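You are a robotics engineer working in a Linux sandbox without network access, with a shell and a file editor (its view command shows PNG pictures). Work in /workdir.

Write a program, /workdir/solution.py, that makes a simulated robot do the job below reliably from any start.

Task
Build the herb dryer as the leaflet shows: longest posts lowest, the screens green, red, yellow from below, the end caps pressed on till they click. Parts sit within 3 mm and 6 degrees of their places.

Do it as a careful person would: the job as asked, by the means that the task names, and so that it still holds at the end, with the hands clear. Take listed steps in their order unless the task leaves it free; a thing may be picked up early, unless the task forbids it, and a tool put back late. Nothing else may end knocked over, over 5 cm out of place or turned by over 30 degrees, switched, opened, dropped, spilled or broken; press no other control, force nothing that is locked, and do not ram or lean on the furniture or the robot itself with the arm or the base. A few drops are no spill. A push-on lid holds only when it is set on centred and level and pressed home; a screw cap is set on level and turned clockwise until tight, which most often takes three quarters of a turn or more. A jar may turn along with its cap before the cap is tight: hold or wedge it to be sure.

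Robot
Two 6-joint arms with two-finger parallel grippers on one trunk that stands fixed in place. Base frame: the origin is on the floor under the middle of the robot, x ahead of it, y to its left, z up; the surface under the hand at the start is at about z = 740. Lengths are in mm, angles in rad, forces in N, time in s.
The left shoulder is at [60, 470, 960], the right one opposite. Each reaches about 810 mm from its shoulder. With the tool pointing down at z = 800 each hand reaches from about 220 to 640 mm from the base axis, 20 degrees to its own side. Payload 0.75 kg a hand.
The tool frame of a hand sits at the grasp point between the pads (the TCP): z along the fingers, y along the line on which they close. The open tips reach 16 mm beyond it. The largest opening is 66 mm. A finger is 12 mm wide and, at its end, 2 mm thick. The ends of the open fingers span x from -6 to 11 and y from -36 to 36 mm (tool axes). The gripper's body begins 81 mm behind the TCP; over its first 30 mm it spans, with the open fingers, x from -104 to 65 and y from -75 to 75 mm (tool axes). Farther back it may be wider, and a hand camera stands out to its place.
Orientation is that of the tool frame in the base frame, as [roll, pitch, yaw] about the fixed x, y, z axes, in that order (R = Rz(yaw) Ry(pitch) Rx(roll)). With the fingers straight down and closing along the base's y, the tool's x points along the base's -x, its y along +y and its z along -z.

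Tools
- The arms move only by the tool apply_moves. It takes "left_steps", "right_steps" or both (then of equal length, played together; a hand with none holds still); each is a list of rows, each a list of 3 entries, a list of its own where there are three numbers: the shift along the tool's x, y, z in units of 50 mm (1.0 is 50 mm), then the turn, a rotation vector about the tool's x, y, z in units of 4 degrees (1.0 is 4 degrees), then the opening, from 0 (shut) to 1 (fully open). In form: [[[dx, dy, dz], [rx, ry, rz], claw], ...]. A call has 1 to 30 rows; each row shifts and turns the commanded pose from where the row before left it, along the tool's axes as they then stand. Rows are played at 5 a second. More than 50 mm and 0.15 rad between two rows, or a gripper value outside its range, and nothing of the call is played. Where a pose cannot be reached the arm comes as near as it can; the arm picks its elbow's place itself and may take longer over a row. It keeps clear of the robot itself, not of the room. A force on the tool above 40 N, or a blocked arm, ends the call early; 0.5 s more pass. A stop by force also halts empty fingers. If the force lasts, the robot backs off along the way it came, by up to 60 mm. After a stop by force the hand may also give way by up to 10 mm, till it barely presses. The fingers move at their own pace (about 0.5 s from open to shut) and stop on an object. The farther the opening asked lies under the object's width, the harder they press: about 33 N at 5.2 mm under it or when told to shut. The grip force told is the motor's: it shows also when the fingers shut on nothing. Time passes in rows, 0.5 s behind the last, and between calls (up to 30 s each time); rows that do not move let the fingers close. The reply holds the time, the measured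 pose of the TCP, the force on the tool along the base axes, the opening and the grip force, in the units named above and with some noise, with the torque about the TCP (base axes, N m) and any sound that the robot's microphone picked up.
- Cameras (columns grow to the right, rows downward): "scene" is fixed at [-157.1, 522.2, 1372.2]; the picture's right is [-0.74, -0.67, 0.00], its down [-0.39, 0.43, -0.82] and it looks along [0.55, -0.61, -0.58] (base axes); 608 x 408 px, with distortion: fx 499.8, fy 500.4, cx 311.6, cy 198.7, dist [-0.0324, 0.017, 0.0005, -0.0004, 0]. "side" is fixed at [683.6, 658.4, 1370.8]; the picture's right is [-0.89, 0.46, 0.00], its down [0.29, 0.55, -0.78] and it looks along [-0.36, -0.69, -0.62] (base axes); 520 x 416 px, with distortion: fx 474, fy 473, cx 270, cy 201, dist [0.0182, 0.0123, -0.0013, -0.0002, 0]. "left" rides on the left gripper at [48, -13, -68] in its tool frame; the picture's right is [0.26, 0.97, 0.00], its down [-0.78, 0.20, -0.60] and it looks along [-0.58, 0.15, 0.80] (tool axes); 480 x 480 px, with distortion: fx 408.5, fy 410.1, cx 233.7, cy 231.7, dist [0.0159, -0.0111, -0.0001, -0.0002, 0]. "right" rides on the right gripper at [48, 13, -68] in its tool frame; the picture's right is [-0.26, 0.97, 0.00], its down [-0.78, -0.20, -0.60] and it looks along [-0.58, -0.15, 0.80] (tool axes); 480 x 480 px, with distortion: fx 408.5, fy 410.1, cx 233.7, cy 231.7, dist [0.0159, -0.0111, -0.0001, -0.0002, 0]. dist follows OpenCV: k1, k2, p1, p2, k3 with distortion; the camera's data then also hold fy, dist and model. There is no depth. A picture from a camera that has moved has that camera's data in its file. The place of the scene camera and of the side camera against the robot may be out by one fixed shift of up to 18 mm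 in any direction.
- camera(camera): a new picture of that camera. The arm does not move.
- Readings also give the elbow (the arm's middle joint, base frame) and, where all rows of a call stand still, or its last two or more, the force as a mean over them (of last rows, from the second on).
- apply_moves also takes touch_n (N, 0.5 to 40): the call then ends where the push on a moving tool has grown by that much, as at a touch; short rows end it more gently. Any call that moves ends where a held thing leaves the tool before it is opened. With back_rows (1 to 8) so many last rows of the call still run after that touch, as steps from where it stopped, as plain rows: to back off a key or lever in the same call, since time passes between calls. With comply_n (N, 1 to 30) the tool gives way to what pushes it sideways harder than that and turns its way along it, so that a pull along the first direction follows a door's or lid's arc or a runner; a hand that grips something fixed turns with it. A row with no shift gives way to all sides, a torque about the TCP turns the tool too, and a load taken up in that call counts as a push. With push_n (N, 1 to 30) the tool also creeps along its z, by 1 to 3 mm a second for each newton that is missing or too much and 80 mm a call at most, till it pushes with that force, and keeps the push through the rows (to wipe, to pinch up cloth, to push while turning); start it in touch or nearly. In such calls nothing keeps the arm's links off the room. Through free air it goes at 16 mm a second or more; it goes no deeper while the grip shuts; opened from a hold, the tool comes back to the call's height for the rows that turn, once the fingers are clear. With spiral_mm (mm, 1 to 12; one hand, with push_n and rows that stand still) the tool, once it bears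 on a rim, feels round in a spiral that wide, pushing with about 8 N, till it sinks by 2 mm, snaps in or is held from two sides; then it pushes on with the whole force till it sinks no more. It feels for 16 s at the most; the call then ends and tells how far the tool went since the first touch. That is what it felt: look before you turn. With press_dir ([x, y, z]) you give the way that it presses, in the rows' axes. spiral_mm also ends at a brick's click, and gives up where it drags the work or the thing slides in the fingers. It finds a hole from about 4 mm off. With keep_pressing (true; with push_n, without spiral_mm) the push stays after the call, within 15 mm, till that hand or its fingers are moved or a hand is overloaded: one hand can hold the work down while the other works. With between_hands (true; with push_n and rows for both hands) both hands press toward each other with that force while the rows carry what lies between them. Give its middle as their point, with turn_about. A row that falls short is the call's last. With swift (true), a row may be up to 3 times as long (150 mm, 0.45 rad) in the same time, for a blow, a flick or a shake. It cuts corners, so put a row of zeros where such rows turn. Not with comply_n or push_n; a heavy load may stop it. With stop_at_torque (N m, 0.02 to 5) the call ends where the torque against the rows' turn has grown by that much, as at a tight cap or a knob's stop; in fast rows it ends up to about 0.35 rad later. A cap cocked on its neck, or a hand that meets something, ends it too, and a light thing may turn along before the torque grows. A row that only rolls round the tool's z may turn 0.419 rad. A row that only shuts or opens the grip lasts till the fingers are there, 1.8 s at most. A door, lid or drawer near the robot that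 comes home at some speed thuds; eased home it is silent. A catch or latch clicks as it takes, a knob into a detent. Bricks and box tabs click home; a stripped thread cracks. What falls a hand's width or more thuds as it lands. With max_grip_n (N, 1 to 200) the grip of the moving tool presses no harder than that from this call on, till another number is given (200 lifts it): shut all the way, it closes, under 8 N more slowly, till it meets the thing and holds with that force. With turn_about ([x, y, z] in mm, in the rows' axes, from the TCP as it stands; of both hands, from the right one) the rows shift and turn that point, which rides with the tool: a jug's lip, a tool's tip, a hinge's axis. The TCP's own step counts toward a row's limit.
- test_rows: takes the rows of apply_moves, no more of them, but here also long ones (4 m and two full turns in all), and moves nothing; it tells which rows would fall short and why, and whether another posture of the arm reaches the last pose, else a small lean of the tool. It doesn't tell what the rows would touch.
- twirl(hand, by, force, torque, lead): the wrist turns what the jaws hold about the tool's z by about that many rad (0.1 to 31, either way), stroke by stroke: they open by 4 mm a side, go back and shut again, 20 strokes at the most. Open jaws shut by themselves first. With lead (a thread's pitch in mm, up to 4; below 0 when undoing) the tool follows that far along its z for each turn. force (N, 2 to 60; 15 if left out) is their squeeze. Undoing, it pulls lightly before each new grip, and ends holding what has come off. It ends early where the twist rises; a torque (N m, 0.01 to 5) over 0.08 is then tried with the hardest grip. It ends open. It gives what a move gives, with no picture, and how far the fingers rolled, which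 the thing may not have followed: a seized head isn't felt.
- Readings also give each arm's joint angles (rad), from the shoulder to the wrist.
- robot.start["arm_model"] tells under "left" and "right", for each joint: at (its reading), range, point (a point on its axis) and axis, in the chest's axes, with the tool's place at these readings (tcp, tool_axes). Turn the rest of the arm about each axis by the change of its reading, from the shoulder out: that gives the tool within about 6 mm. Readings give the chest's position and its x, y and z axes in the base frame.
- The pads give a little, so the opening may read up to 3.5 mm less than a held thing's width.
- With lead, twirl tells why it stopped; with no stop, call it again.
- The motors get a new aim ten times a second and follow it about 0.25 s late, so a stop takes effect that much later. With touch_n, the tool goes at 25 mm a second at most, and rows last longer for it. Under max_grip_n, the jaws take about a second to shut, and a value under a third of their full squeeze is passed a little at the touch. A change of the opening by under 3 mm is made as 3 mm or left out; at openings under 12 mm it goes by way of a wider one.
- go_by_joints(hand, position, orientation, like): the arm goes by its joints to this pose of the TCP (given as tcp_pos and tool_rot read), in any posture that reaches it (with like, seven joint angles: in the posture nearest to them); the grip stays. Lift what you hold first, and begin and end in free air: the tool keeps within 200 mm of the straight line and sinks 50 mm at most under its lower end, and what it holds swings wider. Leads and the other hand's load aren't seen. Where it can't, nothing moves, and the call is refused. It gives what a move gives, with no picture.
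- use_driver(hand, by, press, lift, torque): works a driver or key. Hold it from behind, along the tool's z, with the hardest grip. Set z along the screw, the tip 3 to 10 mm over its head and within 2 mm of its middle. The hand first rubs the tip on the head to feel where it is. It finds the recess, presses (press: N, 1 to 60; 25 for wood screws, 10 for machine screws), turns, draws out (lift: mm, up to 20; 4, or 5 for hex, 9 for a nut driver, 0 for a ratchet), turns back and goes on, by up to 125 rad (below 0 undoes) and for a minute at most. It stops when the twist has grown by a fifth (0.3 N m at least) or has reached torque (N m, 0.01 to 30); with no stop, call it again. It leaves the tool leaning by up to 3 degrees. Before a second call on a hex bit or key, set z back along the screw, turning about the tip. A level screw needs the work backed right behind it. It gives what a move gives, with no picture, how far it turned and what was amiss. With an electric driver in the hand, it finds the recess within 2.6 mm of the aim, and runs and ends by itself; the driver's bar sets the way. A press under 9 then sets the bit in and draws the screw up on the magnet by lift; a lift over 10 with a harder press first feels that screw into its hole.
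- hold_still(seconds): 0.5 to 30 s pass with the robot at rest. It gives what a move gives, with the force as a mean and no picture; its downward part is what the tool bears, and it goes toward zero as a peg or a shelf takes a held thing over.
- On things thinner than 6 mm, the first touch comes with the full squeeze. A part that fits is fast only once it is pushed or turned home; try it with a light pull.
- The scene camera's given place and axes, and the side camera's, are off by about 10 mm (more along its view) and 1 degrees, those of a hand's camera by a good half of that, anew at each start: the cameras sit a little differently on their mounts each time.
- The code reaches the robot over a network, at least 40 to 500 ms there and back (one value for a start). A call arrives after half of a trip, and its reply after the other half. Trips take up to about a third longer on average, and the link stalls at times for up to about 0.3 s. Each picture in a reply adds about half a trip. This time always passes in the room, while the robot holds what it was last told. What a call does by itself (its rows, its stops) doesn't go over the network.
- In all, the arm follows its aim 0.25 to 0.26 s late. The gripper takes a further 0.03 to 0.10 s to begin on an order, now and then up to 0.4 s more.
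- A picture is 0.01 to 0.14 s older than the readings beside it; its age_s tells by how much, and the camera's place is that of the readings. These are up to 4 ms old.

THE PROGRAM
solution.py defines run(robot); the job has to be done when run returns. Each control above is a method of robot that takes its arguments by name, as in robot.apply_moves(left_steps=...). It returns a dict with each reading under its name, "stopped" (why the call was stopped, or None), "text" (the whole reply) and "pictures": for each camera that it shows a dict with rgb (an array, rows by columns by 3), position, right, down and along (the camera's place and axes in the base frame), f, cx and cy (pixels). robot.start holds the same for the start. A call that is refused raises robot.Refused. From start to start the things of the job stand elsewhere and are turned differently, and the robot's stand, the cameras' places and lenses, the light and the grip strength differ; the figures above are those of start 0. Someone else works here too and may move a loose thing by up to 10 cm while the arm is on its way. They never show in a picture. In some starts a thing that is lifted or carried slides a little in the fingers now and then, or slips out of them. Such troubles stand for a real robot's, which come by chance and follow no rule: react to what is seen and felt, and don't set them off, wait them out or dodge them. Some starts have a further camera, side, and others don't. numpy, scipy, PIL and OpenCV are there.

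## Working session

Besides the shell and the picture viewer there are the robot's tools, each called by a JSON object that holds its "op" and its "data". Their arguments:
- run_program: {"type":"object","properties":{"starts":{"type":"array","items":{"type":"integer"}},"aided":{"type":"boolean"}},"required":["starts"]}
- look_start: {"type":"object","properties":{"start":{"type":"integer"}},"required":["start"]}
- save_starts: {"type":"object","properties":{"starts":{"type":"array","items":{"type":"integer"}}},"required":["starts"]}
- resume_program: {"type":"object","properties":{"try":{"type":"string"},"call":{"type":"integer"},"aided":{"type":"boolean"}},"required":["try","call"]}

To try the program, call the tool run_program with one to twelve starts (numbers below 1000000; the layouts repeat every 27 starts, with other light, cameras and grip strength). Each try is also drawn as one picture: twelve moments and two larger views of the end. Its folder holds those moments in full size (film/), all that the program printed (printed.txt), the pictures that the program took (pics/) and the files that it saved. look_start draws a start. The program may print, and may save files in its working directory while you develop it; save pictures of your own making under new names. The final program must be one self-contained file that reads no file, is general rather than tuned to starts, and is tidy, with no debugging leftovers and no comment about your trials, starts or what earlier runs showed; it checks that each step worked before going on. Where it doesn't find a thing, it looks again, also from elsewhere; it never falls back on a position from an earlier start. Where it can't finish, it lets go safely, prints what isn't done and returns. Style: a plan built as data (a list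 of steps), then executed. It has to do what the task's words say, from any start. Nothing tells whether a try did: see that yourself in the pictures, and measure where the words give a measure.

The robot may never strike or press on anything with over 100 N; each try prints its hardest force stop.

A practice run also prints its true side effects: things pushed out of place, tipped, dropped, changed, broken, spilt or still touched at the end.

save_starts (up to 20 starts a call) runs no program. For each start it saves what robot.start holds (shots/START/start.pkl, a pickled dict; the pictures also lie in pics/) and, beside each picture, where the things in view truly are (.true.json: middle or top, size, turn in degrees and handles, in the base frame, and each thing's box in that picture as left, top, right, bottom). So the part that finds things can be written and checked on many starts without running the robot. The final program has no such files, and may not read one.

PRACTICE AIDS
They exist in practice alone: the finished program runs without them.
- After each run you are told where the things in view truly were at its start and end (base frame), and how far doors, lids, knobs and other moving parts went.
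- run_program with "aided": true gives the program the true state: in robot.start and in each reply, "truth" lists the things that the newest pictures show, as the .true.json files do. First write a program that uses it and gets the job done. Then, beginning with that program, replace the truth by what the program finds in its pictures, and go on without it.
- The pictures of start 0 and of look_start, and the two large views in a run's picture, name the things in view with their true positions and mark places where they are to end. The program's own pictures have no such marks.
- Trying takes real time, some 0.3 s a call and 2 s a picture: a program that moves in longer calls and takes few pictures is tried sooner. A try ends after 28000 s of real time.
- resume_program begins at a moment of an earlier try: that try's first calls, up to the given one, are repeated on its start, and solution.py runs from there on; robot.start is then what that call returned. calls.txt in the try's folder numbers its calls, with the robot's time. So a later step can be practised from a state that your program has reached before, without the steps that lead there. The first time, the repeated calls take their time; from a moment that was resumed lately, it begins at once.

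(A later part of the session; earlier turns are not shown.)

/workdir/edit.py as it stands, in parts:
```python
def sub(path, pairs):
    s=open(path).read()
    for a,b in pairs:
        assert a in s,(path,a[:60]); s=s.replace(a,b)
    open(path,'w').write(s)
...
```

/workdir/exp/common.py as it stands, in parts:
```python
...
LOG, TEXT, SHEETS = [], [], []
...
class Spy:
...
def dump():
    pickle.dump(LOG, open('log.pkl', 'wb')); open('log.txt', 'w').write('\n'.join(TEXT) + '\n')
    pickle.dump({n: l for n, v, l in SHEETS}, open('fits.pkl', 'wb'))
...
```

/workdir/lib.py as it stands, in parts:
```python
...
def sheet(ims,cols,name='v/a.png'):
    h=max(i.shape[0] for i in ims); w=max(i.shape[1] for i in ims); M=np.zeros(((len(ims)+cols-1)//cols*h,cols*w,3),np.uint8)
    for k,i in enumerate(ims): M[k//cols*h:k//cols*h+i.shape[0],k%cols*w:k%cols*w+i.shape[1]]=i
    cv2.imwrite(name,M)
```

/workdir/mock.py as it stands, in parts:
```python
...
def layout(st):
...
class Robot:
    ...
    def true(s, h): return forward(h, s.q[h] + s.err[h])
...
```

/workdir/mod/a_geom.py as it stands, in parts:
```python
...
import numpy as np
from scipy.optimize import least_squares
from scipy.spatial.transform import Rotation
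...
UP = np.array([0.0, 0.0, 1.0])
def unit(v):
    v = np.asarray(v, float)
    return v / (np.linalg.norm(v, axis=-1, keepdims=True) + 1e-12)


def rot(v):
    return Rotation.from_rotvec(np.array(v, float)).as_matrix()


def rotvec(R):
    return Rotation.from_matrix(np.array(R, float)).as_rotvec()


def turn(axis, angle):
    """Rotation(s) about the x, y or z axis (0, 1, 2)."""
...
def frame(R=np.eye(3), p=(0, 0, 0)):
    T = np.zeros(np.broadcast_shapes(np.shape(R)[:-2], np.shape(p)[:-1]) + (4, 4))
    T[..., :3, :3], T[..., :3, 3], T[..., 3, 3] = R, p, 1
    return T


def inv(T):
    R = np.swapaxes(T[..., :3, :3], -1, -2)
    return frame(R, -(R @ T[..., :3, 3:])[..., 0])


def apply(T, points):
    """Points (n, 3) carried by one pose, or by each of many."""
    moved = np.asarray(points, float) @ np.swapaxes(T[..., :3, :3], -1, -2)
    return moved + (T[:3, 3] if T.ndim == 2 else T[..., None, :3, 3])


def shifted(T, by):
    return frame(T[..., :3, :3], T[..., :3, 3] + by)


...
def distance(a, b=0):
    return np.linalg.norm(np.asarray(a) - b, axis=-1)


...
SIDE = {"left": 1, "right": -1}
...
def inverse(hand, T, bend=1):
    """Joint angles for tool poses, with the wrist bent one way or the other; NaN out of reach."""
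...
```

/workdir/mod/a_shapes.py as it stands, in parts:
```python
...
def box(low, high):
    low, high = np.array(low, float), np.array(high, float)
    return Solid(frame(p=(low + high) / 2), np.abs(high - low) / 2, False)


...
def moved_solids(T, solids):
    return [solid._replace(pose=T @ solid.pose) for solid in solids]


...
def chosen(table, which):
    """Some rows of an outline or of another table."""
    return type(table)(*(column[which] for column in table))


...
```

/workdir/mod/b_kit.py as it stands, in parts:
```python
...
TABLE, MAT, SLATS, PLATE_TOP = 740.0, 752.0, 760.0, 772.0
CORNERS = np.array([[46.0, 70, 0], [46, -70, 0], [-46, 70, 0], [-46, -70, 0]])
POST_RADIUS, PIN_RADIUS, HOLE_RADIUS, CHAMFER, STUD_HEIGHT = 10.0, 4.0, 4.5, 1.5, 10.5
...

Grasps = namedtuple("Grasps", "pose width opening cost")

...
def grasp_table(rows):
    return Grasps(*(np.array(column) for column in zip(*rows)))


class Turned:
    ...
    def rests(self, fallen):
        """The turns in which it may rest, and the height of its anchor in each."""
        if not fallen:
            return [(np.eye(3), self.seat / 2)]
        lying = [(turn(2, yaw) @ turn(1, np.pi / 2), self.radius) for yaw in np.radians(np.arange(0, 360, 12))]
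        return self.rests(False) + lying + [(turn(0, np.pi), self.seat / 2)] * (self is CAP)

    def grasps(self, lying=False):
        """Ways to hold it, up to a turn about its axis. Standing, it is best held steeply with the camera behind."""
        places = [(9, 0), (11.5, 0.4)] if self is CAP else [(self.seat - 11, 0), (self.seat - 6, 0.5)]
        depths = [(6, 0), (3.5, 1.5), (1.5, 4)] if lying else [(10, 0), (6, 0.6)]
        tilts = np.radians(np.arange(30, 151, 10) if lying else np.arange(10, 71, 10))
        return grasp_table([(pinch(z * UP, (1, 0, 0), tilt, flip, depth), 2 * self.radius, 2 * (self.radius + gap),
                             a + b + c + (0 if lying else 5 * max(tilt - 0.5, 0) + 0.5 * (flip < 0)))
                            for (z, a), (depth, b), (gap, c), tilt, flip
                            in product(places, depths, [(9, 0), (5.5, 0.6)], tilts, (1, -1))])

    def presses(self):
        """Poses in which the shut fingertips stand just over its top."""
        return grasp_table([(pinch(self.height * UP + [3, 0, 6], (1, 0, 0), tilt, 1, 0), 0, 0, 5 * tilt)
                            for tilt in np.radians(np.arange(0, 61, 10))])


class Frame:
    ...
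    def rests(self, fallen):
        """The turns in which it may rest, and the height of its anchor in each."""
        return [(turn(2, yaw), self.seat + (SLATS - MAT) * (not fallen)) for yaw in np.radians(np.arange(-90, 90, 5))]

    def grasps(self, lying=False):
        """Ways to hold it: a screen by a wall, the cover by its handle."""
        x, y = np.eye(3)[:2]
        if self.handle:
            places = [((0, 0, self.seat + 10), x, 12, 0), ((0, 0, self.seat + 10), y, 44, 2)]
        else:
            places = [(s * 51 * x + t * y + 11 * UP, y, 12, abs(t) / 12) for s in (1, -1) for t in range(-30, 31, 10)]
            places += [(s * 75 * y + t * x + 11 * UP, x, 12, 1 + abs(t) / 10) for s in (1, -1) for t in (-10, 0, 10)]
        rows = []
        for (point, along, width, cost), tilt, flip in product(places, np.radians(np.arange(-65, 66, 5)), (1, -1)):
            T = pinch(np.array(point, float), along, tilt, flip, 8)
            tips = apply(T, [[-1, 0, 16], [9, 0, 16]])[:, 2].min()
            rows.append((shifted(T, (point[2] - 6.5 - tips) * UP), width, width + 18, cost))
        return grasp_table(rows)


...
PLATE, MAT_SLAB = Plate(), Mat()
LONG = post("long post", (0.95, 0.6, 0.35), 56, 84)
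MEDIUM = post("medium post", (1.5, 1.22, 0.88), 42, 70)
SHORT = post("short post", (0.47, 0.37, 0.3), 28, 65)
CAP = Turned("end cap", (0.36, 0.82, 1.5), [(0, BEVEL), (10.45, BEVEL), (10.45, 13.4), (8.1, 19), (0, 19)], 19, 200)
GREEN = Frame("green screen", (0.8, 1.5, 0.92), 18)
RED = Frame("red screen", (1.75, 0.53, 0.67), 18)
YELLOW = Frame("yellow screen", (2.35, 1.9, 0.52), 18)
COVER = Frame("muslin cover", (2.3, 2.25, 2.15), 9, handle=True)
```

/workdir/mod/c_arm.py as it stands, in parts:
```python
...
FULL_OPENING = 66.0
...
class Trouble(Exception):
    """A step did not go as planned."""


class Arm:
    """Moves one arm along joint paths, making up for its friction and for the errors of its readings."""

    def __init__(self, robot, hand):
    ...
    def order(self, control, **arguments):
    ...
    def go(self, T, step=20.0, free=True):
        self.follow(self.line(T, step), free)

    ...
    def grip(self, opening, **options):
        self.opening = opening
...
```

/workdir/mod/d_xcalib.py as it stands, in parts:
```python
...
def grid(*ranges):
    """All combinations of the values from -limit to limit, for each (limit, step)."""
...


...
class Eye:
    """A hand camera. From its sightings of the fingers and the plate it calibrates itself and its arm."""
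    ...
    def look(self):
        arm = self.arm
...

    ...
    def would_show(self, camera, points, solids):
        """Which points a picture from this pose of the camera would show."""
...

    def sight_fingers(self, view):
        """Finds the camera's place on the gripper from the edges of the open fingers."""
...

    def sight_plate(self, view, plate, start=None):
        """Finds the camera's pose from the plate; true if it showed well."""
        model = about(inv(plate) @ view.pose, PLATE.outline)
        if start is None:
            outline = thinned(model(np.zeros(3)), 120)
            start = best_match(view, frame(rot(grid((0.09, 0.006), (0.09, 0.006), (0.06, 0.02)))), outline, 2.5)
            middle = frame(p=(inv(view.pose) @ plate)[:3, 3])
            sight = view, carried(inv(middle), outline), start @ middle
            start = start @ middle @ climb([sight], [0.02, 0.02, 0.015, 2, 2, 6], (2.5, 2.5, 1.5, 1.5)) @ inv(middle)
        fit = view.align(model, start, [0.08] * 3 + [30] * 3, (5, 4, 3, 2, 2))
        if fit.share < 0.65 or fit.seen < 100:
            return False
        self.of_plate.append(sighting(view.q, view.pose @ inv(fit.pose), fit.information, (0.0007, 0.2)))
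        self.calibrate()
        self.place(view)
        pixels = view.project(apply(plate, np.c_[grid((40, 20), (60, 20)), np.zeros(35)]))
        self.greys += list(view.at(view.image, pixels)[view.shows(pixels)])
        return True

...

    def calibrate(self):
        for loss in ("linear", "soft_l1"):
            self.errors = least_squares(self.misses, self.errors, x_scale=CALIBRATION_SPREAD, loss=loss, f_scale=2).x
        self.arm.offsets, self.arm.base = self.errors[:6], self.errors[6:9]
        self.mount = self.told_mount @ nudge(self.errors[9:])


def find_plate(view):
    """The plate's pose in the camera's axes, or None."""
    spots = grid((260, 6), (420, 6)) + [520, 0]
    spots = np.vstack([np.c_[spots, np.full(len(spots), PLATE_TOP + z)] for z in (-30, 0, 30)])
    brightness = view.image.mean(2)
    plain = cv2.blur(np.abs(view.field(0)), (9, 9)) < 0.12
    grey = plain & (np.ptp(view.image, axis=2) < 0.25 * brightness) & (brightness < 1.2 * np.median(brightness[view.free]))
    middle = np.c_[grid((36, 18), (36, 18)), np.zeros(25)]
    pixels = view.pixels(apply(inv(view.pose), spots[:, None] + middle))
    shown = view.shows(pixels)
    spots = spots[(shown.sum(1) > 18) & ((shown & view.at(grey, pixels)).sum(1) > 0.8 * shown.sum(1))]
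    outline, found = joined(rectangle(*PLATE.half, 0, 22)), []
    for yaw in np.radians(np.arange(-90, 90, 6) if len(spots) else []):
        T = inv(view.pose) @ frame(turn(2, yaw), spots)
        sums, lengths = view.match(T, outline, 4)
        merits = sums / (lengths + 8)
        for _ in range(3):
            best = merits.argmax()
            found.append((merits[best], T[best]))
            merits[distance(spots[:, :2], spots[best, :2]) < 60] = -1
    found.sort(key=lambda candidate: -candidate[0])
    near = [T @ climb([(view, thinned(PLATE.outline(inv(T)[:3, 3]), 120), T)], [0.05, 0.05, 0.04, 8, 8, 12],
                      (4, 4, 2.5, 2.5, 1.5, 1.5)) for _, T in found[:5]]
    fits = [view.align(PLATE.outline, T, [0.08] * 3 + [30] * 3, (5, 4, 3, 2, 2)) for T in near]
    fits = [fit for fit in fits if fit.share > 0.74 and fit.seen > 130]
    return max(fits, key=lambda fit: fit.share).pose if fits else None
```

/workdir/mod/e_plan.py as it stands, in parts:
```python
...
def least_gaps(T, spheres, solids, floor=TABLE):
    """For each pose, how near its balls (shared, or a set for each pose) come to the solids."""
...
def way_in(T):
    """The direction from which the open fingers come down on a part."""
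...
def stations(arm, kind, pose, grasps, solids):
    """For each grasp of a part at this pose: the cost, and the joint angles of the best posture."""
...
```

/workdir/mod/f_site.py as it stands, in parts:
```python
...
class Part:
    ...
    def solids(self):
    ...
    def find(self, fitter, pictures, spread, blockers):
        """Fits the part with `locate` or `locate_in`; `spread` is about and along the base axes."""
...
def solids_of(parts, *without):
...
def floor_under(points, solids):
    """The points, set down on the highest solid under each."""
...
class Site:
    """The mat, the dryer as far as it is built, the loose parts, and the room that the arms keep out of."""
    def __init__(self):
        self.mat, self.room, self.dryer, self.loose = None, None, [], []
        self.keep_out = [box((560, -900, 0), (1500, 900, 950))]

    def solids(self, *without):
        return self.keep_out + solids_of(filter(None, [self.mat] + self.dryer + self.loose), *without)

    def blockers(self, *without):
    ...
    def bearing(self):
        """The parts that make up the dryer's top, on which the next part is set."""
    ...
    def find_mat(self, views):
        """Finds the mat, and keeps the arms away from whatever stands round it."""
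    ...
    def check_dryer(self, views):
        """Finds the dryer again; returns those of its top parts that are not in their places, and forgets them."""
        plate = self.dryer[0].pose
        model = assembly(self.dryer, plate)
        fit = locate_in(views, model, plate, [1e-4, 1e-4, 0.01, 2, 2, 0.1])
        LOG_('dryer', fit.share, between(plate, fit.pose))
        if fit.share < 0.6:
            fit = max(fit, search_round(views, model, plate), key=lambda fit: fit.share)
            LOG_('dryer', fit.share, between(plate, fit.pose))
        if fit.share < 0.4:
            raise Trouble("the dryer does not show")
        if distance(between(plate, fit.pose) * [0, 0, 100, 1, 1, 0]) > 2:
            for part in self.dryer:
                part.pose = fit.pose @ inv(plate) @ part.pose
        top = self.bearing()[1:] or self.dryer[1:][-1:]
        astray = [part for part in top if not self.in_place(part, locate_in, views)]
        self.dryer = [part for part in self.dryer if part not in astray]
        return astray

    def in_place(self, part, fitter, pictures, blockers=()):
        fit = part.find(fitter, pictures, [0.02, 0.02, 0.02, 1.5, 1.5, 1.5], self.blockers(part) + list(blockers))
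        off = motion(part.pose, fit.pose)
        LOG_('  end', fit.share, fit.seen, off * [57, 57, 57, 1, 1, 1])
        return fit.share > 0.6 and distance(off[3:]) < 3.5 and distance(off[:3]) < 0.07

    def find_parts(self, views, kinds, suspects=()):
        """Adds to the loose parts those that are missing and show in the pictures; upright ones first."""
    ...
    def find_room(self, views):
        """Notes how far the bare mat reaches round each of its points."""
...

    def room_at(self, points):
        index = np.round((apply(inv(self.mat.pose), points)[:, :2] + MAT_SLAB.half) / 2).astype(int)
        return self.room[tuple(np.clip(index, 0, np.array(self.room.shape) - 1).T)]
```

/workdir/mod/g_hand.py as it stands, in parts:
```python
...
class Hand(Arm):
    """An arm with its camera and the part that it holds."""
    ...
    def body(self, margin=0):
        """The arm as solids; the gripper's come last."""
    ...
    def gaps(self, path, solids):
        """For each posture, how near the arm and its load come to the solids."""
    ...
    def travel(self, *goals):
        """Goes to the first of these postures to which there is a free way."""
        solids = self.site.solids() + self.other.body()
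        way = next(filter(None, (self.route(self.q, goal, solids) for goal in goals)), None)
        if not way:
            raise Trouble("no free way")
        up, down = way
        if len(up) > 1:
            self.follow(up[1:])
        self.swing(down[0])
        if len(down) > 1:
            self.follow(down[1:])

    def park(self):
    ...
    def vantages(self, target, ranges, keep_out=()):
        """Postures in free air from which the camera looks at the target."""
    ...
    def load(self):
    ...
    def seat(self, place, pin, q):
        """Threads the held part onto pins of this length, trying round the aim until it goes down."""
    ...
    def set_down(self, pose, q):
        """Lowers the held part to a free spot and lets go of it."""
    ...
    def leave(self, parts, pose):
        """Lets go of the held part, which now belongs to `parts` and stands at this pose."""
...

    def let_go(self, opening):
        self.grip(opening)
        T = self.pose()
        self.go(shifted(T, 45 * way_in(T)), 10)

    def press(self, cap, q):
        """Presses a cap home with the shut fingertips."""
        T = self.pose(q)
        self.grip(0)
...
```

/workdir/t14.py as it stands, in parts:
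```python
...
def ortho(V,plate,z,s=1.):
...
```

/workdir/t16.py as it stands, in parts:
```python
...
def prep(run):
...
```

```bash
cd /workdir; cp -r mod old_mod_ctx3; cat edit.py; cat > /tmp/ed1.py <<'EOF'
from edit import *
sub('mod/a_geom.py', [('from scipy.optimize import least_squares', 'from scipy.optimize import least_squares, linear_sum_assignment')])
sub('mod/b_kit.py', [
('Grasps = namedtuple("Grasps", "pose width opening cost")', 'Grasps = namedtuple("Grasps", "pose width opening cost threading")     # threading: the further cost of setting it on a pin'),
('''        """Ways to hold it, up to a turn about its axis. Standing, it is best held steeply with the camera behind."""''',
 '''        """Ways to hold it, up to a turn about its axis. It threads best when held steeply with the camera behind."""'''),
('''                             a + b + c + (0 if lying else 5 * max(tilt - 0.5, 0) + 0.5 * (flip < 0)))''',
 '''                             a + b + c, 5 * max(tilt - 0.5, 0) + 0.5 * (flip < 0) if tilt < 1.3 else np.inf)'''),
('(1, 0, 0), tilt, 1, 0), 0, 0, 5 * tilt)', '(1, 0, 0), tilt, 1, 0), 0, 0, 5 * tilt, 0)'),
('width, width + 18, cost))', 'width, width + 18, cost, 0))'),
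])
sub('mod/c_arm.py', [('''    """A step did not go as planned."""
''', '''    """A step did not go as planned."""


class NoWay(Trouble):
    """There is no free way to a posture; nothing has moved."""
''')])
sub('mod/d_xcalib.py', [('''    def calibrate(self):
        for loss''', '''    def drop_outliers(self):
        """Forgets the sightings of the plate that disagree with the rest."""
        while self.of_plate:
            misses = distance(self.misses(self.errors)[-6 * len(self.of_plate):].reshape(-1, 6))
            LOG_('cal', self.arm.hand, len(self.of_fingers), misses, np.degrees(self.errors[:6]), self.errors[6:9])
            if misses.max() < 12:
                return
            del self.of_plate[misses.argmax()]
            self.calibrate()

    def calibrate(self):
        for loss'''),
('''        if start is None:
            outline = thinned''', '''        if len(self.of_plate) < 1:
            found = find_plate(view)
            if found is None:
                return False
            start = found @ inv(plate) @ view.pose
        else:
            outline = thinned'''),
('def sight_plate(self, view, plate, start=None):', 'def sight_plate(self, view, plate):'),
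('''    return max(fits, key=lambda fit: fit.share).pose if fits else None''',
'''    if not fits:
        return None
    T = max(fits, key=lambda fit: fit.share).pose
    return T if (view.pose @ T)[0, 0] > 0 else T @ frame(turn(2, np.pi))'''),
('len(self.of_plate) < 1', 'not self.of_plate'),
])
sub('mod/f_site.py', [
('''        self.mat, self.room, self.dryer, self.loose = None, None, [], []
''', '''        self.mat, self.room, self.dryer, self.loose, self.unsure = None, None, [], [], True
'''),
('''        return self.keep_out + solids_of(filter(None, [self.mat] + self.dryer + self.loose), *without)''',
'''        blanket = [box((150, -900, 0), (1500, 900, 850))] if self.unsure else []
        return blanket + self.keep_out + solids_of(filter(None, [self.mat] + self.dryer + self.loose), *without)'''),
('''        top = self.bearing()[1:] or self.dryer[1:][-1:]
        astray = [part for part in top if not self.in_place(part, locate_in, views)]
''', '''        top = self.bearing()[1:] or self.dryer[1:][-1:]
        astray = [part for part in top if not part.clicked and not self.in_place(part, locate_in, views)]
'''),
('''    def in_place(self''', '''    def check_loose(self, views):
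        """Finds the loose parts again; returns those that no longer show where they were, and forgets them."""
        gone = []
        for part in self.loose:
            fit = part.find(locate_in, views, [0.01, 0.01, 0.04, 2, 2, 0.5], self.blockers(part))
            if fit.share > 0.62:
                part.pose = fit.pose
            else:
                LOG_('  gone', part.kind.name, fit.share, fit.seen, part.middle)
                gone.append(part)
        self.loose = [part for part in self.loose if part not in gone]
        return gone

    def in_place(self'''),
('''    def room_at(self, points):
        index = np.round((apply(inv(self.mat.pose), points)[:, :2] + MAT_SLAB.half) / 2).astype(int)
        return self.room[tuple(np.clip(index, 0, np.array(self.room.shape) - 1).T)]
''', '''    def room_at(self, points):
        index = np.round((apply(inv(self.mat.pose), points)[..., :2] + MAT_SLAB.half) / 2).astype(int)
        index = np.clip(index, 0, np.array(self.room.shape) - 1)
        return self.room[index[..., 0], index[..., 1]]

    def free_poses(self, part):
        """Poses in which a part could be set down, with a cost for how tight it is there; a frame goes back to its place."""
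        kind, found = part.kind, []
        if not kind.round:
            return [(0, part.pose)]
        points = apply(self.mat.pose, np.c_[grid(*zip(MAT_SLAB.half, (5, 5))), np.zeros(69 * 161)])
        axis, needed = np.outer([0, kind.seat / 2, kind.seat - 9, kind.height], UP), np.array([12, 17, 21, 7])
        for R, height in kind.rests(True)[:31:2]:
            poses = frame(R, points + height * UP - R @ kind.anchor)
            spare = (self.room_at(apply(poses, axis)) - needed).min(1)
            poses, spare = poses[spare > 0], spare[spare > 0]
            spare = np.minimum(spare, least_gaps(poses, kind.balls, self.blockers(part)).min(1) - 10)
            while spare.max(initial=0) > 0:
                best = spare.argmax()
                found.append((15 / (2 + spare[best]), poses[best]))
                spare[distance(poses[:, :3, 3], poses[best, :3, 3]) < 45] = 0
        return sorted(found, key=lambda entry: entry[0])
'''),
])
sub('mod/g_hand.py', [('''            raise Trouble("no free way")''', '''            raise NoWay("the %s arm has no free way" % self.hand)'''),
('''    def let_go(self, opening):
        self.grip(opening)
        T = self.pose()
        self.go(shifted(T, 45 * way_in(T)), 10)
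''', '''    def let_go(self, opening):
        self.grip(opening)
        self.rise()

    def rise(self):
        T = self.pose()
        self.go(shifted(T, 45 * way_in(T)), 10)
''')])
EOF
PYTHONPATH=/workdir python /tmp/ed1.py
cat > mod/h_choose.py <<'EOF'


# ---------------------------------------------------------------- choosing hand, part and grasp

Move = namedtuple("Move", "cost hand part grasp pick place pose")
Reach = namedtuple("Reach", "cost q")
RELAY_COST = 25.0


def cheapest(moves):
    return min(moves, key=lambda move: move.cost, default=Move(np.inf, *[None] * 6))


class Chooser:
    """Weighs the ways to bring a part somewhere. With `whim` above zero it also takes less obvious ones."""

    def __init__(self, hands, site, rng, whim):
        self.hands, self.site, self.rng, self.whim = hands, site, rng, whim

    def reach(self, hand, part, pose, grasps):
        return Reach(*stations(hand, part.kind, pose, grasps, self.site.solids(part)))

    def move(self, hand, part, grasps, picks, places, pose):
        cost = (picks.cost + places.cost + grasps.cost + 0.3 * np.nan_to_num(distance(picks.q, places.q))
                + self.whim * self.rng.random(len(grasps.cost)))
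        best = cost.argmin()
        return Move(cost[best], hand, part, chosen(grasps, best), picks.q[best], places.q[best], pose)

    def threading(self, hand, kind, goal, lying):
        """The grasps in which a hand can set a part of this kind on the goal, and what that costs."""
        grasps = kind.grasps(lying)
        cost, q = stations(hand, kind, goal, grasps, self.site.solids())
        return Reach(cost + grasps.threading, q)

    def next_move(self, kind, goals):
        """The move toward the first goal that leaves the best parts for the others; its pose is that goal, or a stop on the way."""
        parts = [part for part in self.site.loose if part.kind is kind]
        if not parts:
            raise Trouble("no %s is to be seen" % kind.name)
        lies = {part: kind.round and not part.upright for part in parts}
        grasps = {lying: kind.grasps(lying) for lying in set(lies.values())}
        picks = {(hand, part): self.reach(hand, part, part.pose, grasps[lies[part]]) for hand in self.hands for part in parts}
        places = {(hand, lying, i): self.threading(hand, kind, goal, lying)
                  for hand in self.hands for lying in grasps for i, goal in enumerate(goals)}
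        moves = [[cheapest(self.move(hand, part, grasps[lies[part]], picks[hand, part], places[hand, lies[part], i], goal)
                           for hand in self.hands) for part in parts] for i, goal in enumerate(goals[:len(parts)])]
        costs = np.minimum([[move.cost for move in row] for row in moves], RELAY_COST)
        costs[0] = 1.1 * costs[0] + [1000 * all(np.isinf(picks[hand, part].cost).all() for hand in self.hands) for part in parts]
        best = linear_sum_assignment(costs)[1][0]
        move, part = moves[0][best], parts[best]
        if np.isinf(move.cost) and kind.round:
            move = self.relay(part, grasps[lies[part]], {hand: picks[hand, part] for hand in self.hands}, goals[0])
        if np.isinf(move.cost):
            raise Trouble("no hand can bring the %s to its place" % kind.name)
        return move

    def relay(self, part, grasps, picks, goal):
        """The move that sets a part down where it can be gripped anew and taken to its goal."""
        def few(table, reach):
            cost = reach.cost + table.cost
            best = np.argsort(cost)[:min(10, np.isfinite(cost).sum())]
            return [(chosen(table, best), chosen(reach, best))] if len(best) else []

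        kind, best, least = part.kind, cheapest([]), np.inf
        firsts = [(hand, *option) for hand in self.hands for option in few(grasps, picks[hand])]
        seconds = {lying: [(hand, *option) for hand in self.hands
                           for option in few(kind.grasps(lying), self.threading(hand, kind, goal, lying))] for lying in (False, True)}
        for tight, pose in self.site.free_poses(part)[:300]:
            first = cheapest(self.move(hand, part, table, pick, self.reach(hand, part, pose, table), pose)
                             for hand, table, pick in firsts)
            if tight + first.cost + 8 < least:
                second = cheapest(self.move(hand, part, table, self.reach(hand, part, pose, table), place, goal)
                                  for hand, table, place in seconds[pose[2, 2] < 0.5])
                total = tight + first.cost + min(second.cost, RELAY_COST + 10 * (pose[2, 2] < 0.5))
                if total < least:
                    best, least, why = first, total, (tight, first.cost, second.cost)
        LOG_('relay', len(self.site.free_poses(part)), least < np.inf and np.array(why))
        return best

    def put_down(self, hand):
        """The move that sets the held part down again."""
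        grasps = grasp_table([hand.grasp._replace(pose=inv(hand.held))])
        here = Reach(np.zeros(1), hand.q[None])
        return cheapest(self.move(hand, hand.part, grasps._replace(cost=grasps.cost + tight + 3 * (pose[2, 2] < 0.5)), here,
                                  self.reach(hand, hand.part, pose, grasps), pose)
                        for tight, pose in self.site.free_poses(hand.part)[:300])

    def press(self, cap):
        """The hand and the posture that press a cap best."""
        grasps = CAP.presses()
        options = [(hand, self.reach(hand, cap, cap.pose, grasps)) for hand in self.hands]
        move = cheapest(self.move(hand, cap, grasps, reach, reach, cap.pose) for hand, reach in options)
        if np.isinf(move.cost):
            raise Trouble("no hand reaches the top of an end cap")
        return move
EOF
cat > mod/i_job.py <<'EOF'


# ---------------------------------------------------------------- the job

Step = namedtuple("Step", "action kind at pin", defaults=(None, None, None))
SURVEY = Step("survey")
KINDS = (GREEN, RED, YELLOW, COVER, LONG, MEDIUM, SHORT, CAP)
LOOKOUTS = [(480, 0), (480, -180), (480, 180), (620, 0), (340, 0)]


def make_plan():
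    """The steps in the leaflet's order; `at` is from the middle of the plate's top, `pin` is the way down over the pins."""
    steps = [Step("find_plate"), Step("calibrate"), SURVEY]
    corners, level = CORNERS[[0, 1, 2, 3], :2], 0.0
    for post_kind, screen in ((LONG, GREEN), (MEDIUM, RED), (SHORT, YELLOW)):
        steps += [Step("fit", post_kind, (*corner, level), STUD_HEIGHT) for corner in corners]
        steps.append(Step("fit", screen, (0, 0, level + post_kind.seat), post_kind.height - post_kind.seat))
        level += post_kind.seat + screen.seat
    pin = SHORT.height - SHORT.seat - YELLOW.seat
    steps.append(Step("fit", COVER, (0, 0, level), pin))
    for corner in corners:
        at = (*corner, level + COVER.seat)
        steps += [Step("fit", CAP, at, pin - COVER.seat), Step("press", CAP, at)]
    return steps


class Job:
    """Carries out the steps and knows which of them are done."""

    def __init__(self, robot, steps):
        self.steps, self.finished, self.failures = steps, set(), dict.fromkeys(steps, 0)
        self.site, self.rng = Site(), np.random.default_rng(1)
        self.hands = left, right = [Hand(robot, hand, self.site) for hand in SIDE]
        left.other, right.other = right, left

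    def place_of(self, step):
        return self.site.dryer[0].pose @ frame(p=step.at)

    def part_at(self, step):
        return next((part for part in self.site.dryer[1:]
                     if part.kind is step.kind and distance(part.pose[:3, 3], self.place_of(step)[:3, 3]) < 5), None)

    def done(self, step):
        if step.kind is None:
            return step in self.finished
        part = self.part_at(step)
        return part is not None and (step.action != "press" or part.clicked)

    def do(self, step):
        getattr(self, step.action)(step)
        self.finished.add(step)

    def chooser(self, step):
        return Chooser(self.hands, self.site, self.rng, 1.5 * self.failures[step])

    def visit(self, hand, postures):
        """Pictures from those of the postures to which there is a way."""
        hand.other.park()
        hand.grip(FULL_OPENING)
        for q in postures:
            try:
                hand.travel(q)
            except NoWay:
                continue
            yield hand.eye.look()

    def overlook(self, hand, postures):
        """The highest and plainest of the postures."""
        cost = np.abs(postures[:, 3]) + np.abs(postures[:, 5]) - hand.pose(postures)[:, 2, 3] / 200
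        return postures[np.argsort(cost + 0.5 * sum(self.failures.values()) * self.rng.random(len(cost)))[:1]]

    def find_plate(self, step):
        """Looks for the base plate. Its first sighting, set level, is the datum for both arms."""
        for spot, hand in product(LOOKOUTS, self.hands):
            for view in self.visit(hand, self.overlook(hand, hand.vantages(np.r_[spot, PLATE_TOP], (330, 400)))):
                found = find_plate(view)
                if found is not None:
                    seen = view.pose @ found
                    level = rot(np.cross(seen[:3, 2], UP))
                    x, y, _ = view.pose[:3, 3] + level @ (seen - view.pose)[:3, 3]
                    self.site.dryer = [Part(PLATE, frame(turn(2, rotvec(level @ seen[:3, :3])[2]), (x, y, PLATE_TOP)))]
                    self.site.keep_out = [box((x + 190, -900, 0), (1500, 900, 950))]
                    LOG_('plate', hand.hand, spot, x, y, np.degrees(rotvec(self.site.dryer[0].pose[:3, :3])))
                    return
        raise Trouble("the base plate is not to be seen")

    def calibrate(self, step):
        """Each hand looks at the plate from postures that differ as much as possible."""
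        plate, scale = self.site.dryer[0].pose, np.array([3, 2, 2, 1, 1, 1])
        for hand in self.hands:
            hand.other.park()
            options = hand.vantages(plate[:3, 3], (190, 260, 330))
            postures, eye = list(self.overlook(hand, options)), hand.eye
            while 0 < len(postures) < 14:
                postures.append(options[distance(options[:, None] * scale, postures * scale).min(1).argmax()])
            for view in self.visit(hand, postures):
                if len(eye.of_fingers) < 3:
                    eye.sight_fingers(view)
                if eye.sight_plate(view, plate) and len(eye.of_plate) >= 8:
                    eye.drop_outliers()
                    if len(eye.of_plate) >= 8:
                        break
            eye.drop_outliers()
            if len(eye.of_plate) < 5 or not eye.of_fingers:
                raise Trouble("the %s camera does not see the plate and its fingers well enough" % hand.hand)

    def tour(self, count=12):
        """Pictures that between them show every spot of the mat and round it, most spots several times."""
        plate = self.site.dryer[0].pose
        points = apply(plate, np.c_[grid((240, 40), (440, 40)), np.zeros(13 * 23)])
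        top = max(map(top_of, solids_of(self.site.dryer)))
        tower = moved_solids(plate, [box((-50, -75, 1), (50, 75, top - PLATE_TOP))])
        options, gains = [], []
        for hand, target in product(self.hands, apply(plate, np.c_[grid((120, 120), (340, 170)), np.zeros(15)])):
            for q in hand.vantages(target, (330, 400))[self.rng.integers(7)::7]:
                camera = hand.pose(q) @ hand.eye.mount
                away = camera[:3, 3] - points
                options.append((hand, q))
                gains.append(hand.eye.would_show(camera, points, tower) * np.clip((650 - distance(away)) / 300, 0, 1)
                             * (unit(away)[:, 2] > 0.5))
        gains, shown, taken = np.array(gains), np.zeros(len(points)), []
        for _ in range(count):
            best = (gains @ 0.4 ** shown).argmax()
            taken.append(options[best])
            shown, gains[best] = shown + gains[best], 0
        taken.sort(key=lambda option: option[1][0])
        views = [view for hand in self.hands for view in self.visit(hand, [q for owner, q in taken if owner is hand])]
        self.hands[-1].park()
        return views

    def clear_hands(self, step=SURVEY):
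        """Frees both hands of whatever they hold or touch, and parks them."""
        for hand in self.hands:
            hand.order("hold_still", seconds=0.5)
            if hand.part and hand.width < hand.grasp.width - 6:
                self.site.loose.append(hand.part)
                hand.part = None
            if hand.gaps(hand.q[None], self.site.solids())[0] < 10:
                hand.rise()
        for hand in sorted(self.hands, key=lambda hand: hand.part is not None):
            if hand.part:
                move = self.chooser(step).put_down(hand)
                if np.isinf(move.cost):
                    raise Trouble("there is no room for the %s" % hand.part.kind.name)
                hand.set_down(move.pose, move.place)
            hand.park()

    def survey(self, step):
        """Takes stock: where the mat, the dryer and the loose parts are, and where there is room."""
        site = self.site
        self.clear_hands()
        site.unsure, suspects = True, []
        for attempt in range(3):
            views = self.tour()
            SURVEYS.append([(view.index, view.pose, view.free, view.grey) for view in views])
            if not site.mat:
                site.find_mat(views)
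            if not attempt:
                suspects = site.check_dryer(views) + site.check_loose(views)
            site.find_parts(views, KINDS, suspects)
            if not any(map(site.missing, KINDS)):
                break
        site.find_room(views)
        site.unsure = False

    def fit(self, step):
        """Sets a part on its pins, or moves it to where it can be gripped for that, and looks at the result."""
        goals = [self.place_of(other) for other in self.steps if other[:2] == step[:2] and not self.done(other)]
        move = self.chooser(step).next_move(step.kind, goals)
        hand, part = move.hand, move.part
        LOG_('==', part.kind.name, hand.hand, 'cost', move.cost, part.middle, 'up', part.pose[:3, 2], 'to', move.pose[:3, 3], move.pose[:3, 2],
             'tilt %.0f' % np.degrees(np.arccos(-move.grasp.pose[2, 2])), move.grasp.pose[:3, 3], move.grasp.opening, move.pick, move.place)
        hand.other.park()
        hand.cap = part if part.kind is CAP else None
        hand.pick(part, move.grasp, move.pick)
        if move.pose is not goals[0]:
            hand.set_down(move.pose, move.place)
            return
        hand.seat(move.pose, step.pin, move.place)
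        hand.leave(self.site.dryer, move.pose)
        view, gripper = (hand.eye.look(), []) if part.kind.round else (hand.other.eye.look(), hand.body()[-3:])
        if not self.site.in_place(part, locate, view, gripper):
            raise Trouble("the %s does not sit in its place" % part.kind.name)

    def press(self, step):
        """Presses a cap home till it clicks."""
        move = self.chooser(step).press(self.part_at(step))
        LOG_('== press', move.hand.hand, move.cost, 'tilt %.0f' % np.degrees(np.arccos(-move.grasp.pose[2, 2])), move.pick)
        move.hand.other.park()
        move.hand.cap = move.part
        move.hand.press(move.part, move.pick)
        if not move.part.clicked:
            raise Trouble("an end cap did not click")


def execute(job, patience=14):
    """Does the first step that is not done, until none is left; after any trouble it takes stock first."""
    for _ in range(4 * len(job.steps)):
        step = next((step for step in job.steps if not job.done(step)), None)
        if step is None or job.failures[step] >= 5 or sum(job.failures.values()) >= patience:
            return
        try:
            job.do(step)
        except Trouble as trouble:
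            print("%s: %s" % (step.action, trouble))
            LOG_('TROUBLE', trouble)
            job.failures[step] += 1
            job.finished.discard(SURVEY)
EOF
cat > mod/z_main.py <<'EOF'


def run(robot):
    job = Job(robot, make_plan())
    execute(job)
    job.clear_hands()
EOF
cat > exp/full.py <<'EOF'
SURVEYS = []
_look = Eye.look
def _spy_look(self):
    v = _look(self); v.index = len(LOG); return v
Eye.look = _spy_look
def run(robot):
    robot = Spy(robot); job = None
    try:
        job = Job(robot, make_plan()[:NSTEPS]); execute(job); job.clear_hands()
    except Exception as e:
        LOG_(traceback.format_exc()); print('EXC', repr(e)[:200])
    finally:
        print('done', sum(map(job.done, job.steps)), 'of', len(job.steps))
        dump(); pickle.dump((SURVEYS, job.site.dryer[0].pose if job.site.dryer else None, robot.start.get('truth'), {h.hand: (h.offsets, h.base, h.eye.mount) for h in job.hands}), open('survey.pkl', 'wb'))
NSTEPS = 99
EOF
cat > tplan.py <<'EOF'
# planning only, over the true layouts:  tplan.py START..
from lib import *
import lib, mock
LINES=[]
def LOG_(*a): LINES.append(' '.join('%.1f'%x if isinstance(x,(float,np.floating)) else str(x) for x in a))
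lib.LOG_=LOG_
NM={'long post':LONG,'medium post':MEDIUM,'short post':SHORT,'green drying screen':GREEN,'red drying screen':RED,'yellow drying screen':YELLOW,'muslin cover':COVER,'end cap':CAP}
class R:
    def __init__(s,st): s.start=pickle.load(open(f'shots/{st}/start.pkl','rb'))
CL=np.load('clutter.npy')
def setup(st):
    job=Job(R(st),make_plan()); s=job.site; things,off=mock.layout(st); plate=frame(p=off+[460,-40,772]); s.dryer=[Part(PLATE,plate)]; s.unsure=False
    s.loose=[Part(NM[n],T) for n,T in things]; s.mat=Part(MAT_SLAB,shifted(plate,[-26,0,-20])); a,b=MAT_SLAB.half
    r=[box((a + 68, -900, -12), (900, 900, 200))]
    for side in (1, -1): r += [box((a + 25, side * b, -12), (900, side * 900, 130)), box((-a, side * (b + 45), -12), (a, side * 900, 25))]
    s.keep_out=moved_solids(s.mat.pose,r)
    for h in job.hands: h.q=inverse(h.hand, frame(turn(2, -0.3 * SIDE[h.hand]) @ turn(1, np.pi), [330, 420 * SIDE[h.hand], 1070]))
    room(s); return job
def room(s):
    points = apply(s.mat.pose, np.c_[grid(*zip(MAT_SLAB.half, (2, 2))), np.zeros(171 * 401)])
    bare = CL.ravel() & (floor_under(points, s.blockers())[:, 2] < MAT)
    s.room = 2 * cv2.distanceTransform(np.pad(bare.reshape(171, 401), 1).astype(np.uint8), cv2.DIST_L2, 5)[1:-1, 1:-1]
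if __name__=='__main__':
  for st in map(int,sys.argv[1:]):
    job=setup(st); s=job.site; out=[]; t0=time.time(); LINES.clear()
    for step in job.steps[3:]:
        for n in range(4):
            if job.done(step): break
            try:
                if step.action=='press':
                    m=job.chooser(step).press(job.part_at(step)); m.part.clicked=True; out.append('p%s%.0f'%(m.hand.hand[0],np.degrees(np.arccos(-m.grasp.pose[2,2])))); continue
                goals=[job.place_of(o) for o in job.steps if o[:2]==step[:2] and not job.done(o)]
                m=job.chooser(step).next_move(step.kind,goals)
            except Trouble as e: out.append('FAIL '+str(e)); break
            tilt=np.degrees(np.arccos(-m.grasp.pose[2,2])); tag='%s%s%.0f/%.0f'%(step.kind.name[0].upper(),m.hand.hand[0],tilt,m.cost)
            m.part.pose=m.pose
            if m.pose is goals[0]: s.loose.remove(m.part); s.dryer.append(m.part); out.append(tag)
            else: out.append('[%s>%s %s]'%(tag,(m.part.middle-s.dryer[0].pose[:3,3]).round()[:2],LINES[-1][6:]))
        if not job.done(step): break
    print(st,s.dryer[0].pose[:2,3],'%.0fs'%(time.time()-t0),' '.join(out),flush=True)
EOF
cat > /tmp/cl.py <<'EOF'
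from t16 import *
ims=[]
for run in ('012_start0','012_start7','012_start12'):
    V,plate,truth=prep(run); ims.append(ortho(V,plate,752,1.25)[...,::-1].astype(np.uint8)[90:420,100:800])
sheet([cv2.resize(np.clip(i*1.4,0,255).astype(np.uint8),None,fx=1.3,fy=1.3) for i in ims],1)
EOF
PYTHONPATH=/workdir python /tmp/cl.py 2>&1 | tail -3
```

```text
def sub(path, pairs):
    s=open(path).read()
    for a,b in pairs:
        assert a in s,(path,a[:60]); s=s.replace(a,b)
    open(path,'w').write(s)
def cut(path,a,b,new):
    s=open(path).read(); i=s.index(a); j=s.index(b,i) if b else len(s)
    open(path,'w').write(s[:i]+new+s[j:])
  File "/workdir/mod/a_geom.py", line 10, in <module>
    import cv2
ModuleNotFoundError: No module named 'cv2'
```

View /workdir/v/a.png

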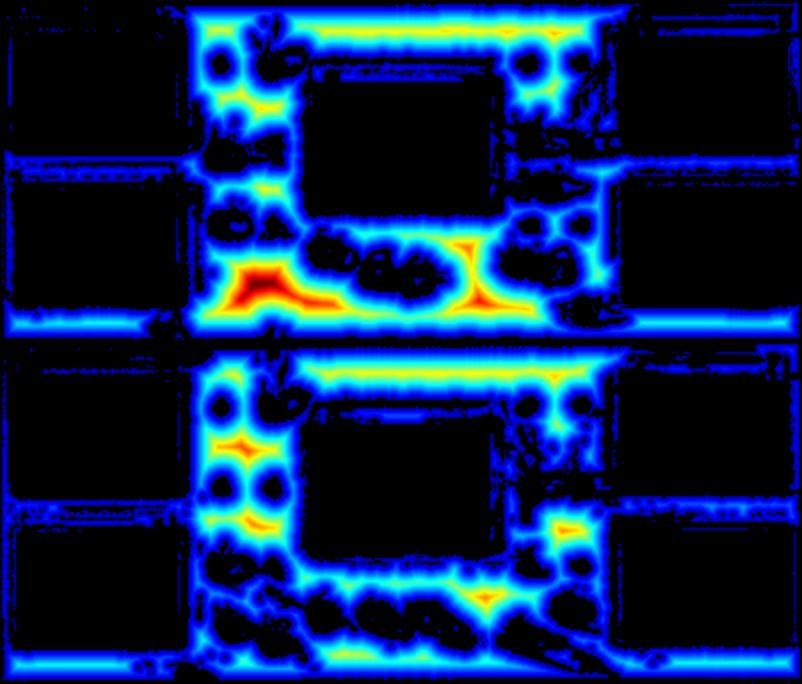

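```bash
cd /workdir; echo $PYTHONPATH; grep -c "NoWay" mod/*.py; cp /tmp/cl.py cl.py; python cl.py 2>&1 | tail -3
```

```text
mod/a_geom.py:0
mod/a_shapes.py:0
mod/b_kit.py:0
mod/c_arm.py:1
mod/d_vision.py:0
mod/d_xcalib.py:0
mod/e_plan.py:0
mod/f_site.py:0
mod/g_hand.py:1
mod/h_choose.py:0
mod/i_job.py:1
mod/z_main.py:0
/workdir/t14.py:7: RuntimeWarning: All-NaN slice encountered
  return np.nan_to_num(np.nanmedian(S,0)).reshape(X.shape+(3,))
```

View /workdir/v/a.png

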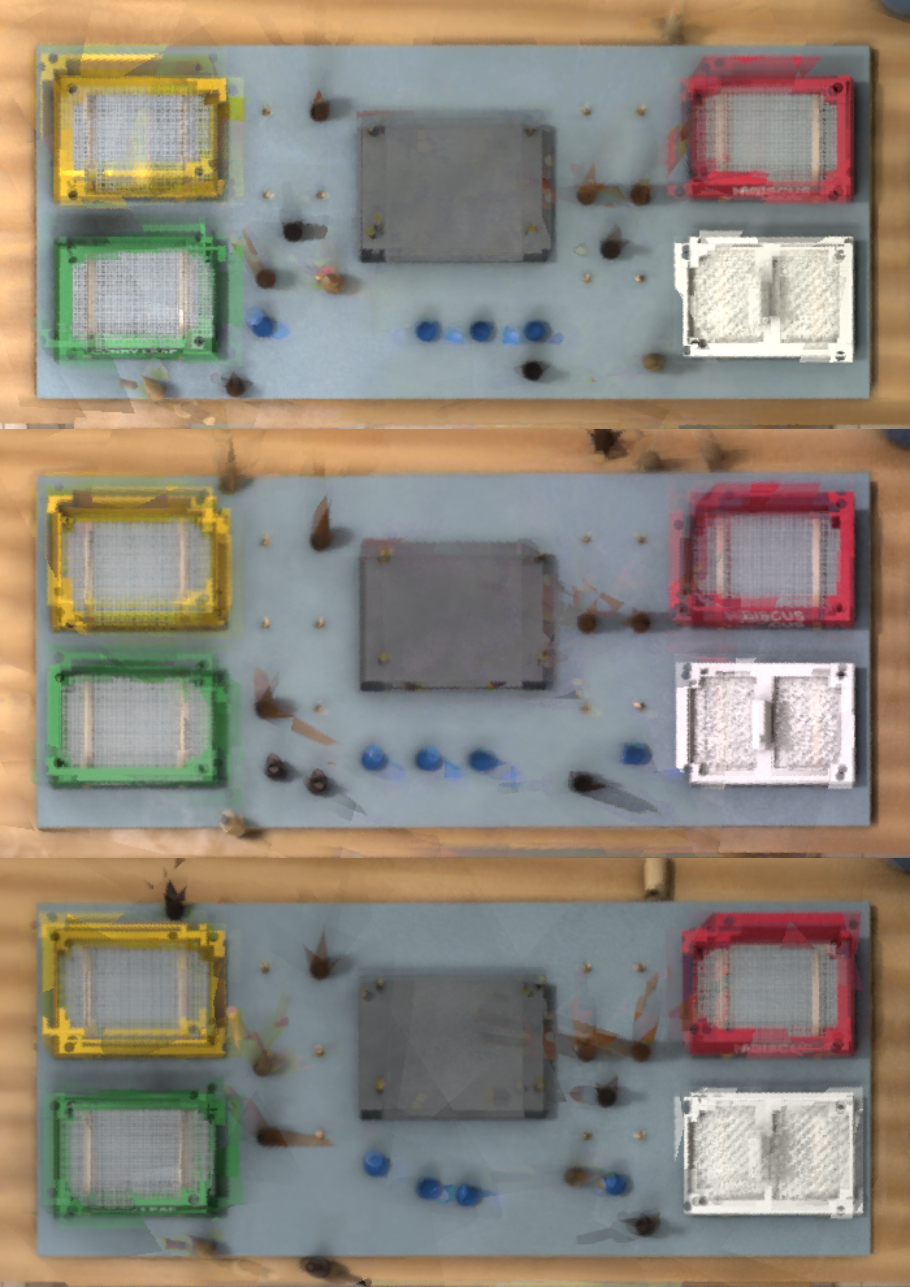

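```bash
cd /workdir; python - <<'EOF'
import numpy as np
X,Y=np.meshgrid(np.arange(-170,171,2)-26.,np.arange(-400,401,2.),indexing='ij'); B=np.ones(X.shape,bool)
for x in (-80,0,80):
    for y in (-180,-128,128,180): B&=np.hypot(X-x,Y-y)>8
for cx in (-100,50):
    for cy in (-305,305):
        for s in (-55,55): B&=~((abs(X-cx)<64)&(abs(Y-cy-s)<10))
B[:2]=B[-2:]=False
np.save('clutter.npy',B)
EOF
sed -i 's/R = turn(2, np.radians(t\[.yaw.\])) @ turn(1, np.pi \/ 2); c\[2\] = 750/R = turn(2, (np.radians(t["yaw"]) + np.pi) % np.pi - np.pi \/ 2) @ turn(1, np.pi \/ 2); c[2] = 750/' mock.py; grep -n "c\[2\] = 750" mock.py | cut -c1-200
python - <<'EOF'
import json
for s in range(27):
    for t in json.load(open(f'/workdir/shots/{s}/pics/000_scene.true.json'))['things']:
        if t['tilt']: print(s,t['name'][:3],t['centre'],t['yaw'],t['tilt'],t['foot_top_z'],end=' | ')
EOF
export OMP_NUM_THREADS=1; (timeout 550 python tplan.py 0 3 > /tmp/p1.txt 2>&1 &  timeout 550 python tplan.py 20 > /tmp/p2.txt 2>&1; wait); echo; cat /tmp/p1.txt /tmp/p2.txt
```

```text
12:            R = turn(2, (np.radians(t["yaw"]) + np.pi) % np.pi - np.pi / 2) @ turn(1, np.pi / 2); c[2] = 750; out.append([t['name'], frame(R, c - R[:, 2] * k.height / 2)])
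3 med [648.0, 104.0, 750.0] 96.0 90 [740.0, 760.0] | 5 med [640.0, 228.0, 751.0] -92.0 88 [736.0, 766.0] | 6 med [748.0, -304.0, 750.0] -82.0 90 [738.0, 762.0] | 9 med [645.0, -299.0, 750.0] -99.0 90 [737.0, 763.0] | 11 med [641.0, 194.0, 750.0] -91.0 90 [738.0, 762.0] | 11 sho [648.0, 108.0, 750.0] 89.0 90 [738.0, 762.0] | 12 med [698.0, -234.0, 750.0] -91.0 90 [736.0, 764.0] | 13 sho [649.0, 124.0, 750.0] 93.0 90 [737.0, 763.0] | 14 med [652.0, 348.0, 750.0] 84.0 90 [739.0, 761.0] | 14 sho [646.0, -232.0, 750.0] -91.0 90 [738.0, 762.0] | 15 med [645.0, 204.0, 750.0] -97.0 90 [738.0, 762.0] | 16 sho [656.0, -348.0, 750.0] -93.0 90 [736.0, 764.0] | 17 med [698.0, -299.0, 750.0] -87.0 90 [736.0, 764.0] | 19 sho [644.0, -341.0, 750.0] -86.0 90 [738.0, 762.0] | 20 sho [638.0, -269.0, 755.0] -93.0 80 [738.0, 773.0] | 20 sho [643.0, 46.0, 750.0] 92.0 90 [736.0, 764.0] | 21 med [648.0, 213.0, 750.0] 91.0 90 [737.0, 763.0] | 21 sho [641.0, -316.0, 750.0] -94.0 90 [738.0, 762.0] | 22 med [644.0, 68.0, 750.0] -93.0 90 [738.0, 763.0] | 24 med [641.0, 85.0, 750.0] 88.0 90 [740.0, 760.0] | 25 sho [649.0, 211.0, 750.0] 94.0 90 [738.0, 762.0] | 26 sho [650.0, -187.0, 750.0] 94.0 90 [738.0, 762.0] | 
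0 [460. -40.] 63s Ll20/5 Lr10/5 Ll10/5 Lr10/5 Gl25/10 Ml20/6 Mr30/7 Ml10/6 Mr10/5 Rr5/8 Sl20/6 Sr20/6 Sl10/6 Sr10/6 Yl30/9 Mr45/7 El30/8 pl30 Er20/8 pr20 El10/8 pl10 Er10/7 pr0
3 [460. -90.] 83s Ll30/6 Lr10/6 Ll20/5 Lr10/5 Gl30/10 Ml30/6 Mr10/5 Mr10/6 [Ml120/15>[-160.   85.] 275 [ 3.75 14.61  8.7 ]] Mr30/9 Rr0/8 Sr30/6 Sr20/6 Sr20/6 Sr10/5 Yl40/9 Mr10/6 Er30/9 pr30 Er20/7 pr10 Er20/8 pr20 Er10/7 pr0
20 [ 460. -140.] 79s Lr30/6 Lr10/5 Lr20/5 Lr10/5 Gr35/9 Mr20/5 Mr10/6 Ml30/6 Mr20/6 Rr0/8 Sl40/8 Sr10/6 [Sr110/11>[-130. -155.] 373 [ 3.75 10.63  9.16]] Sr30/9 FAIL no hand can bring the short post to its place
```

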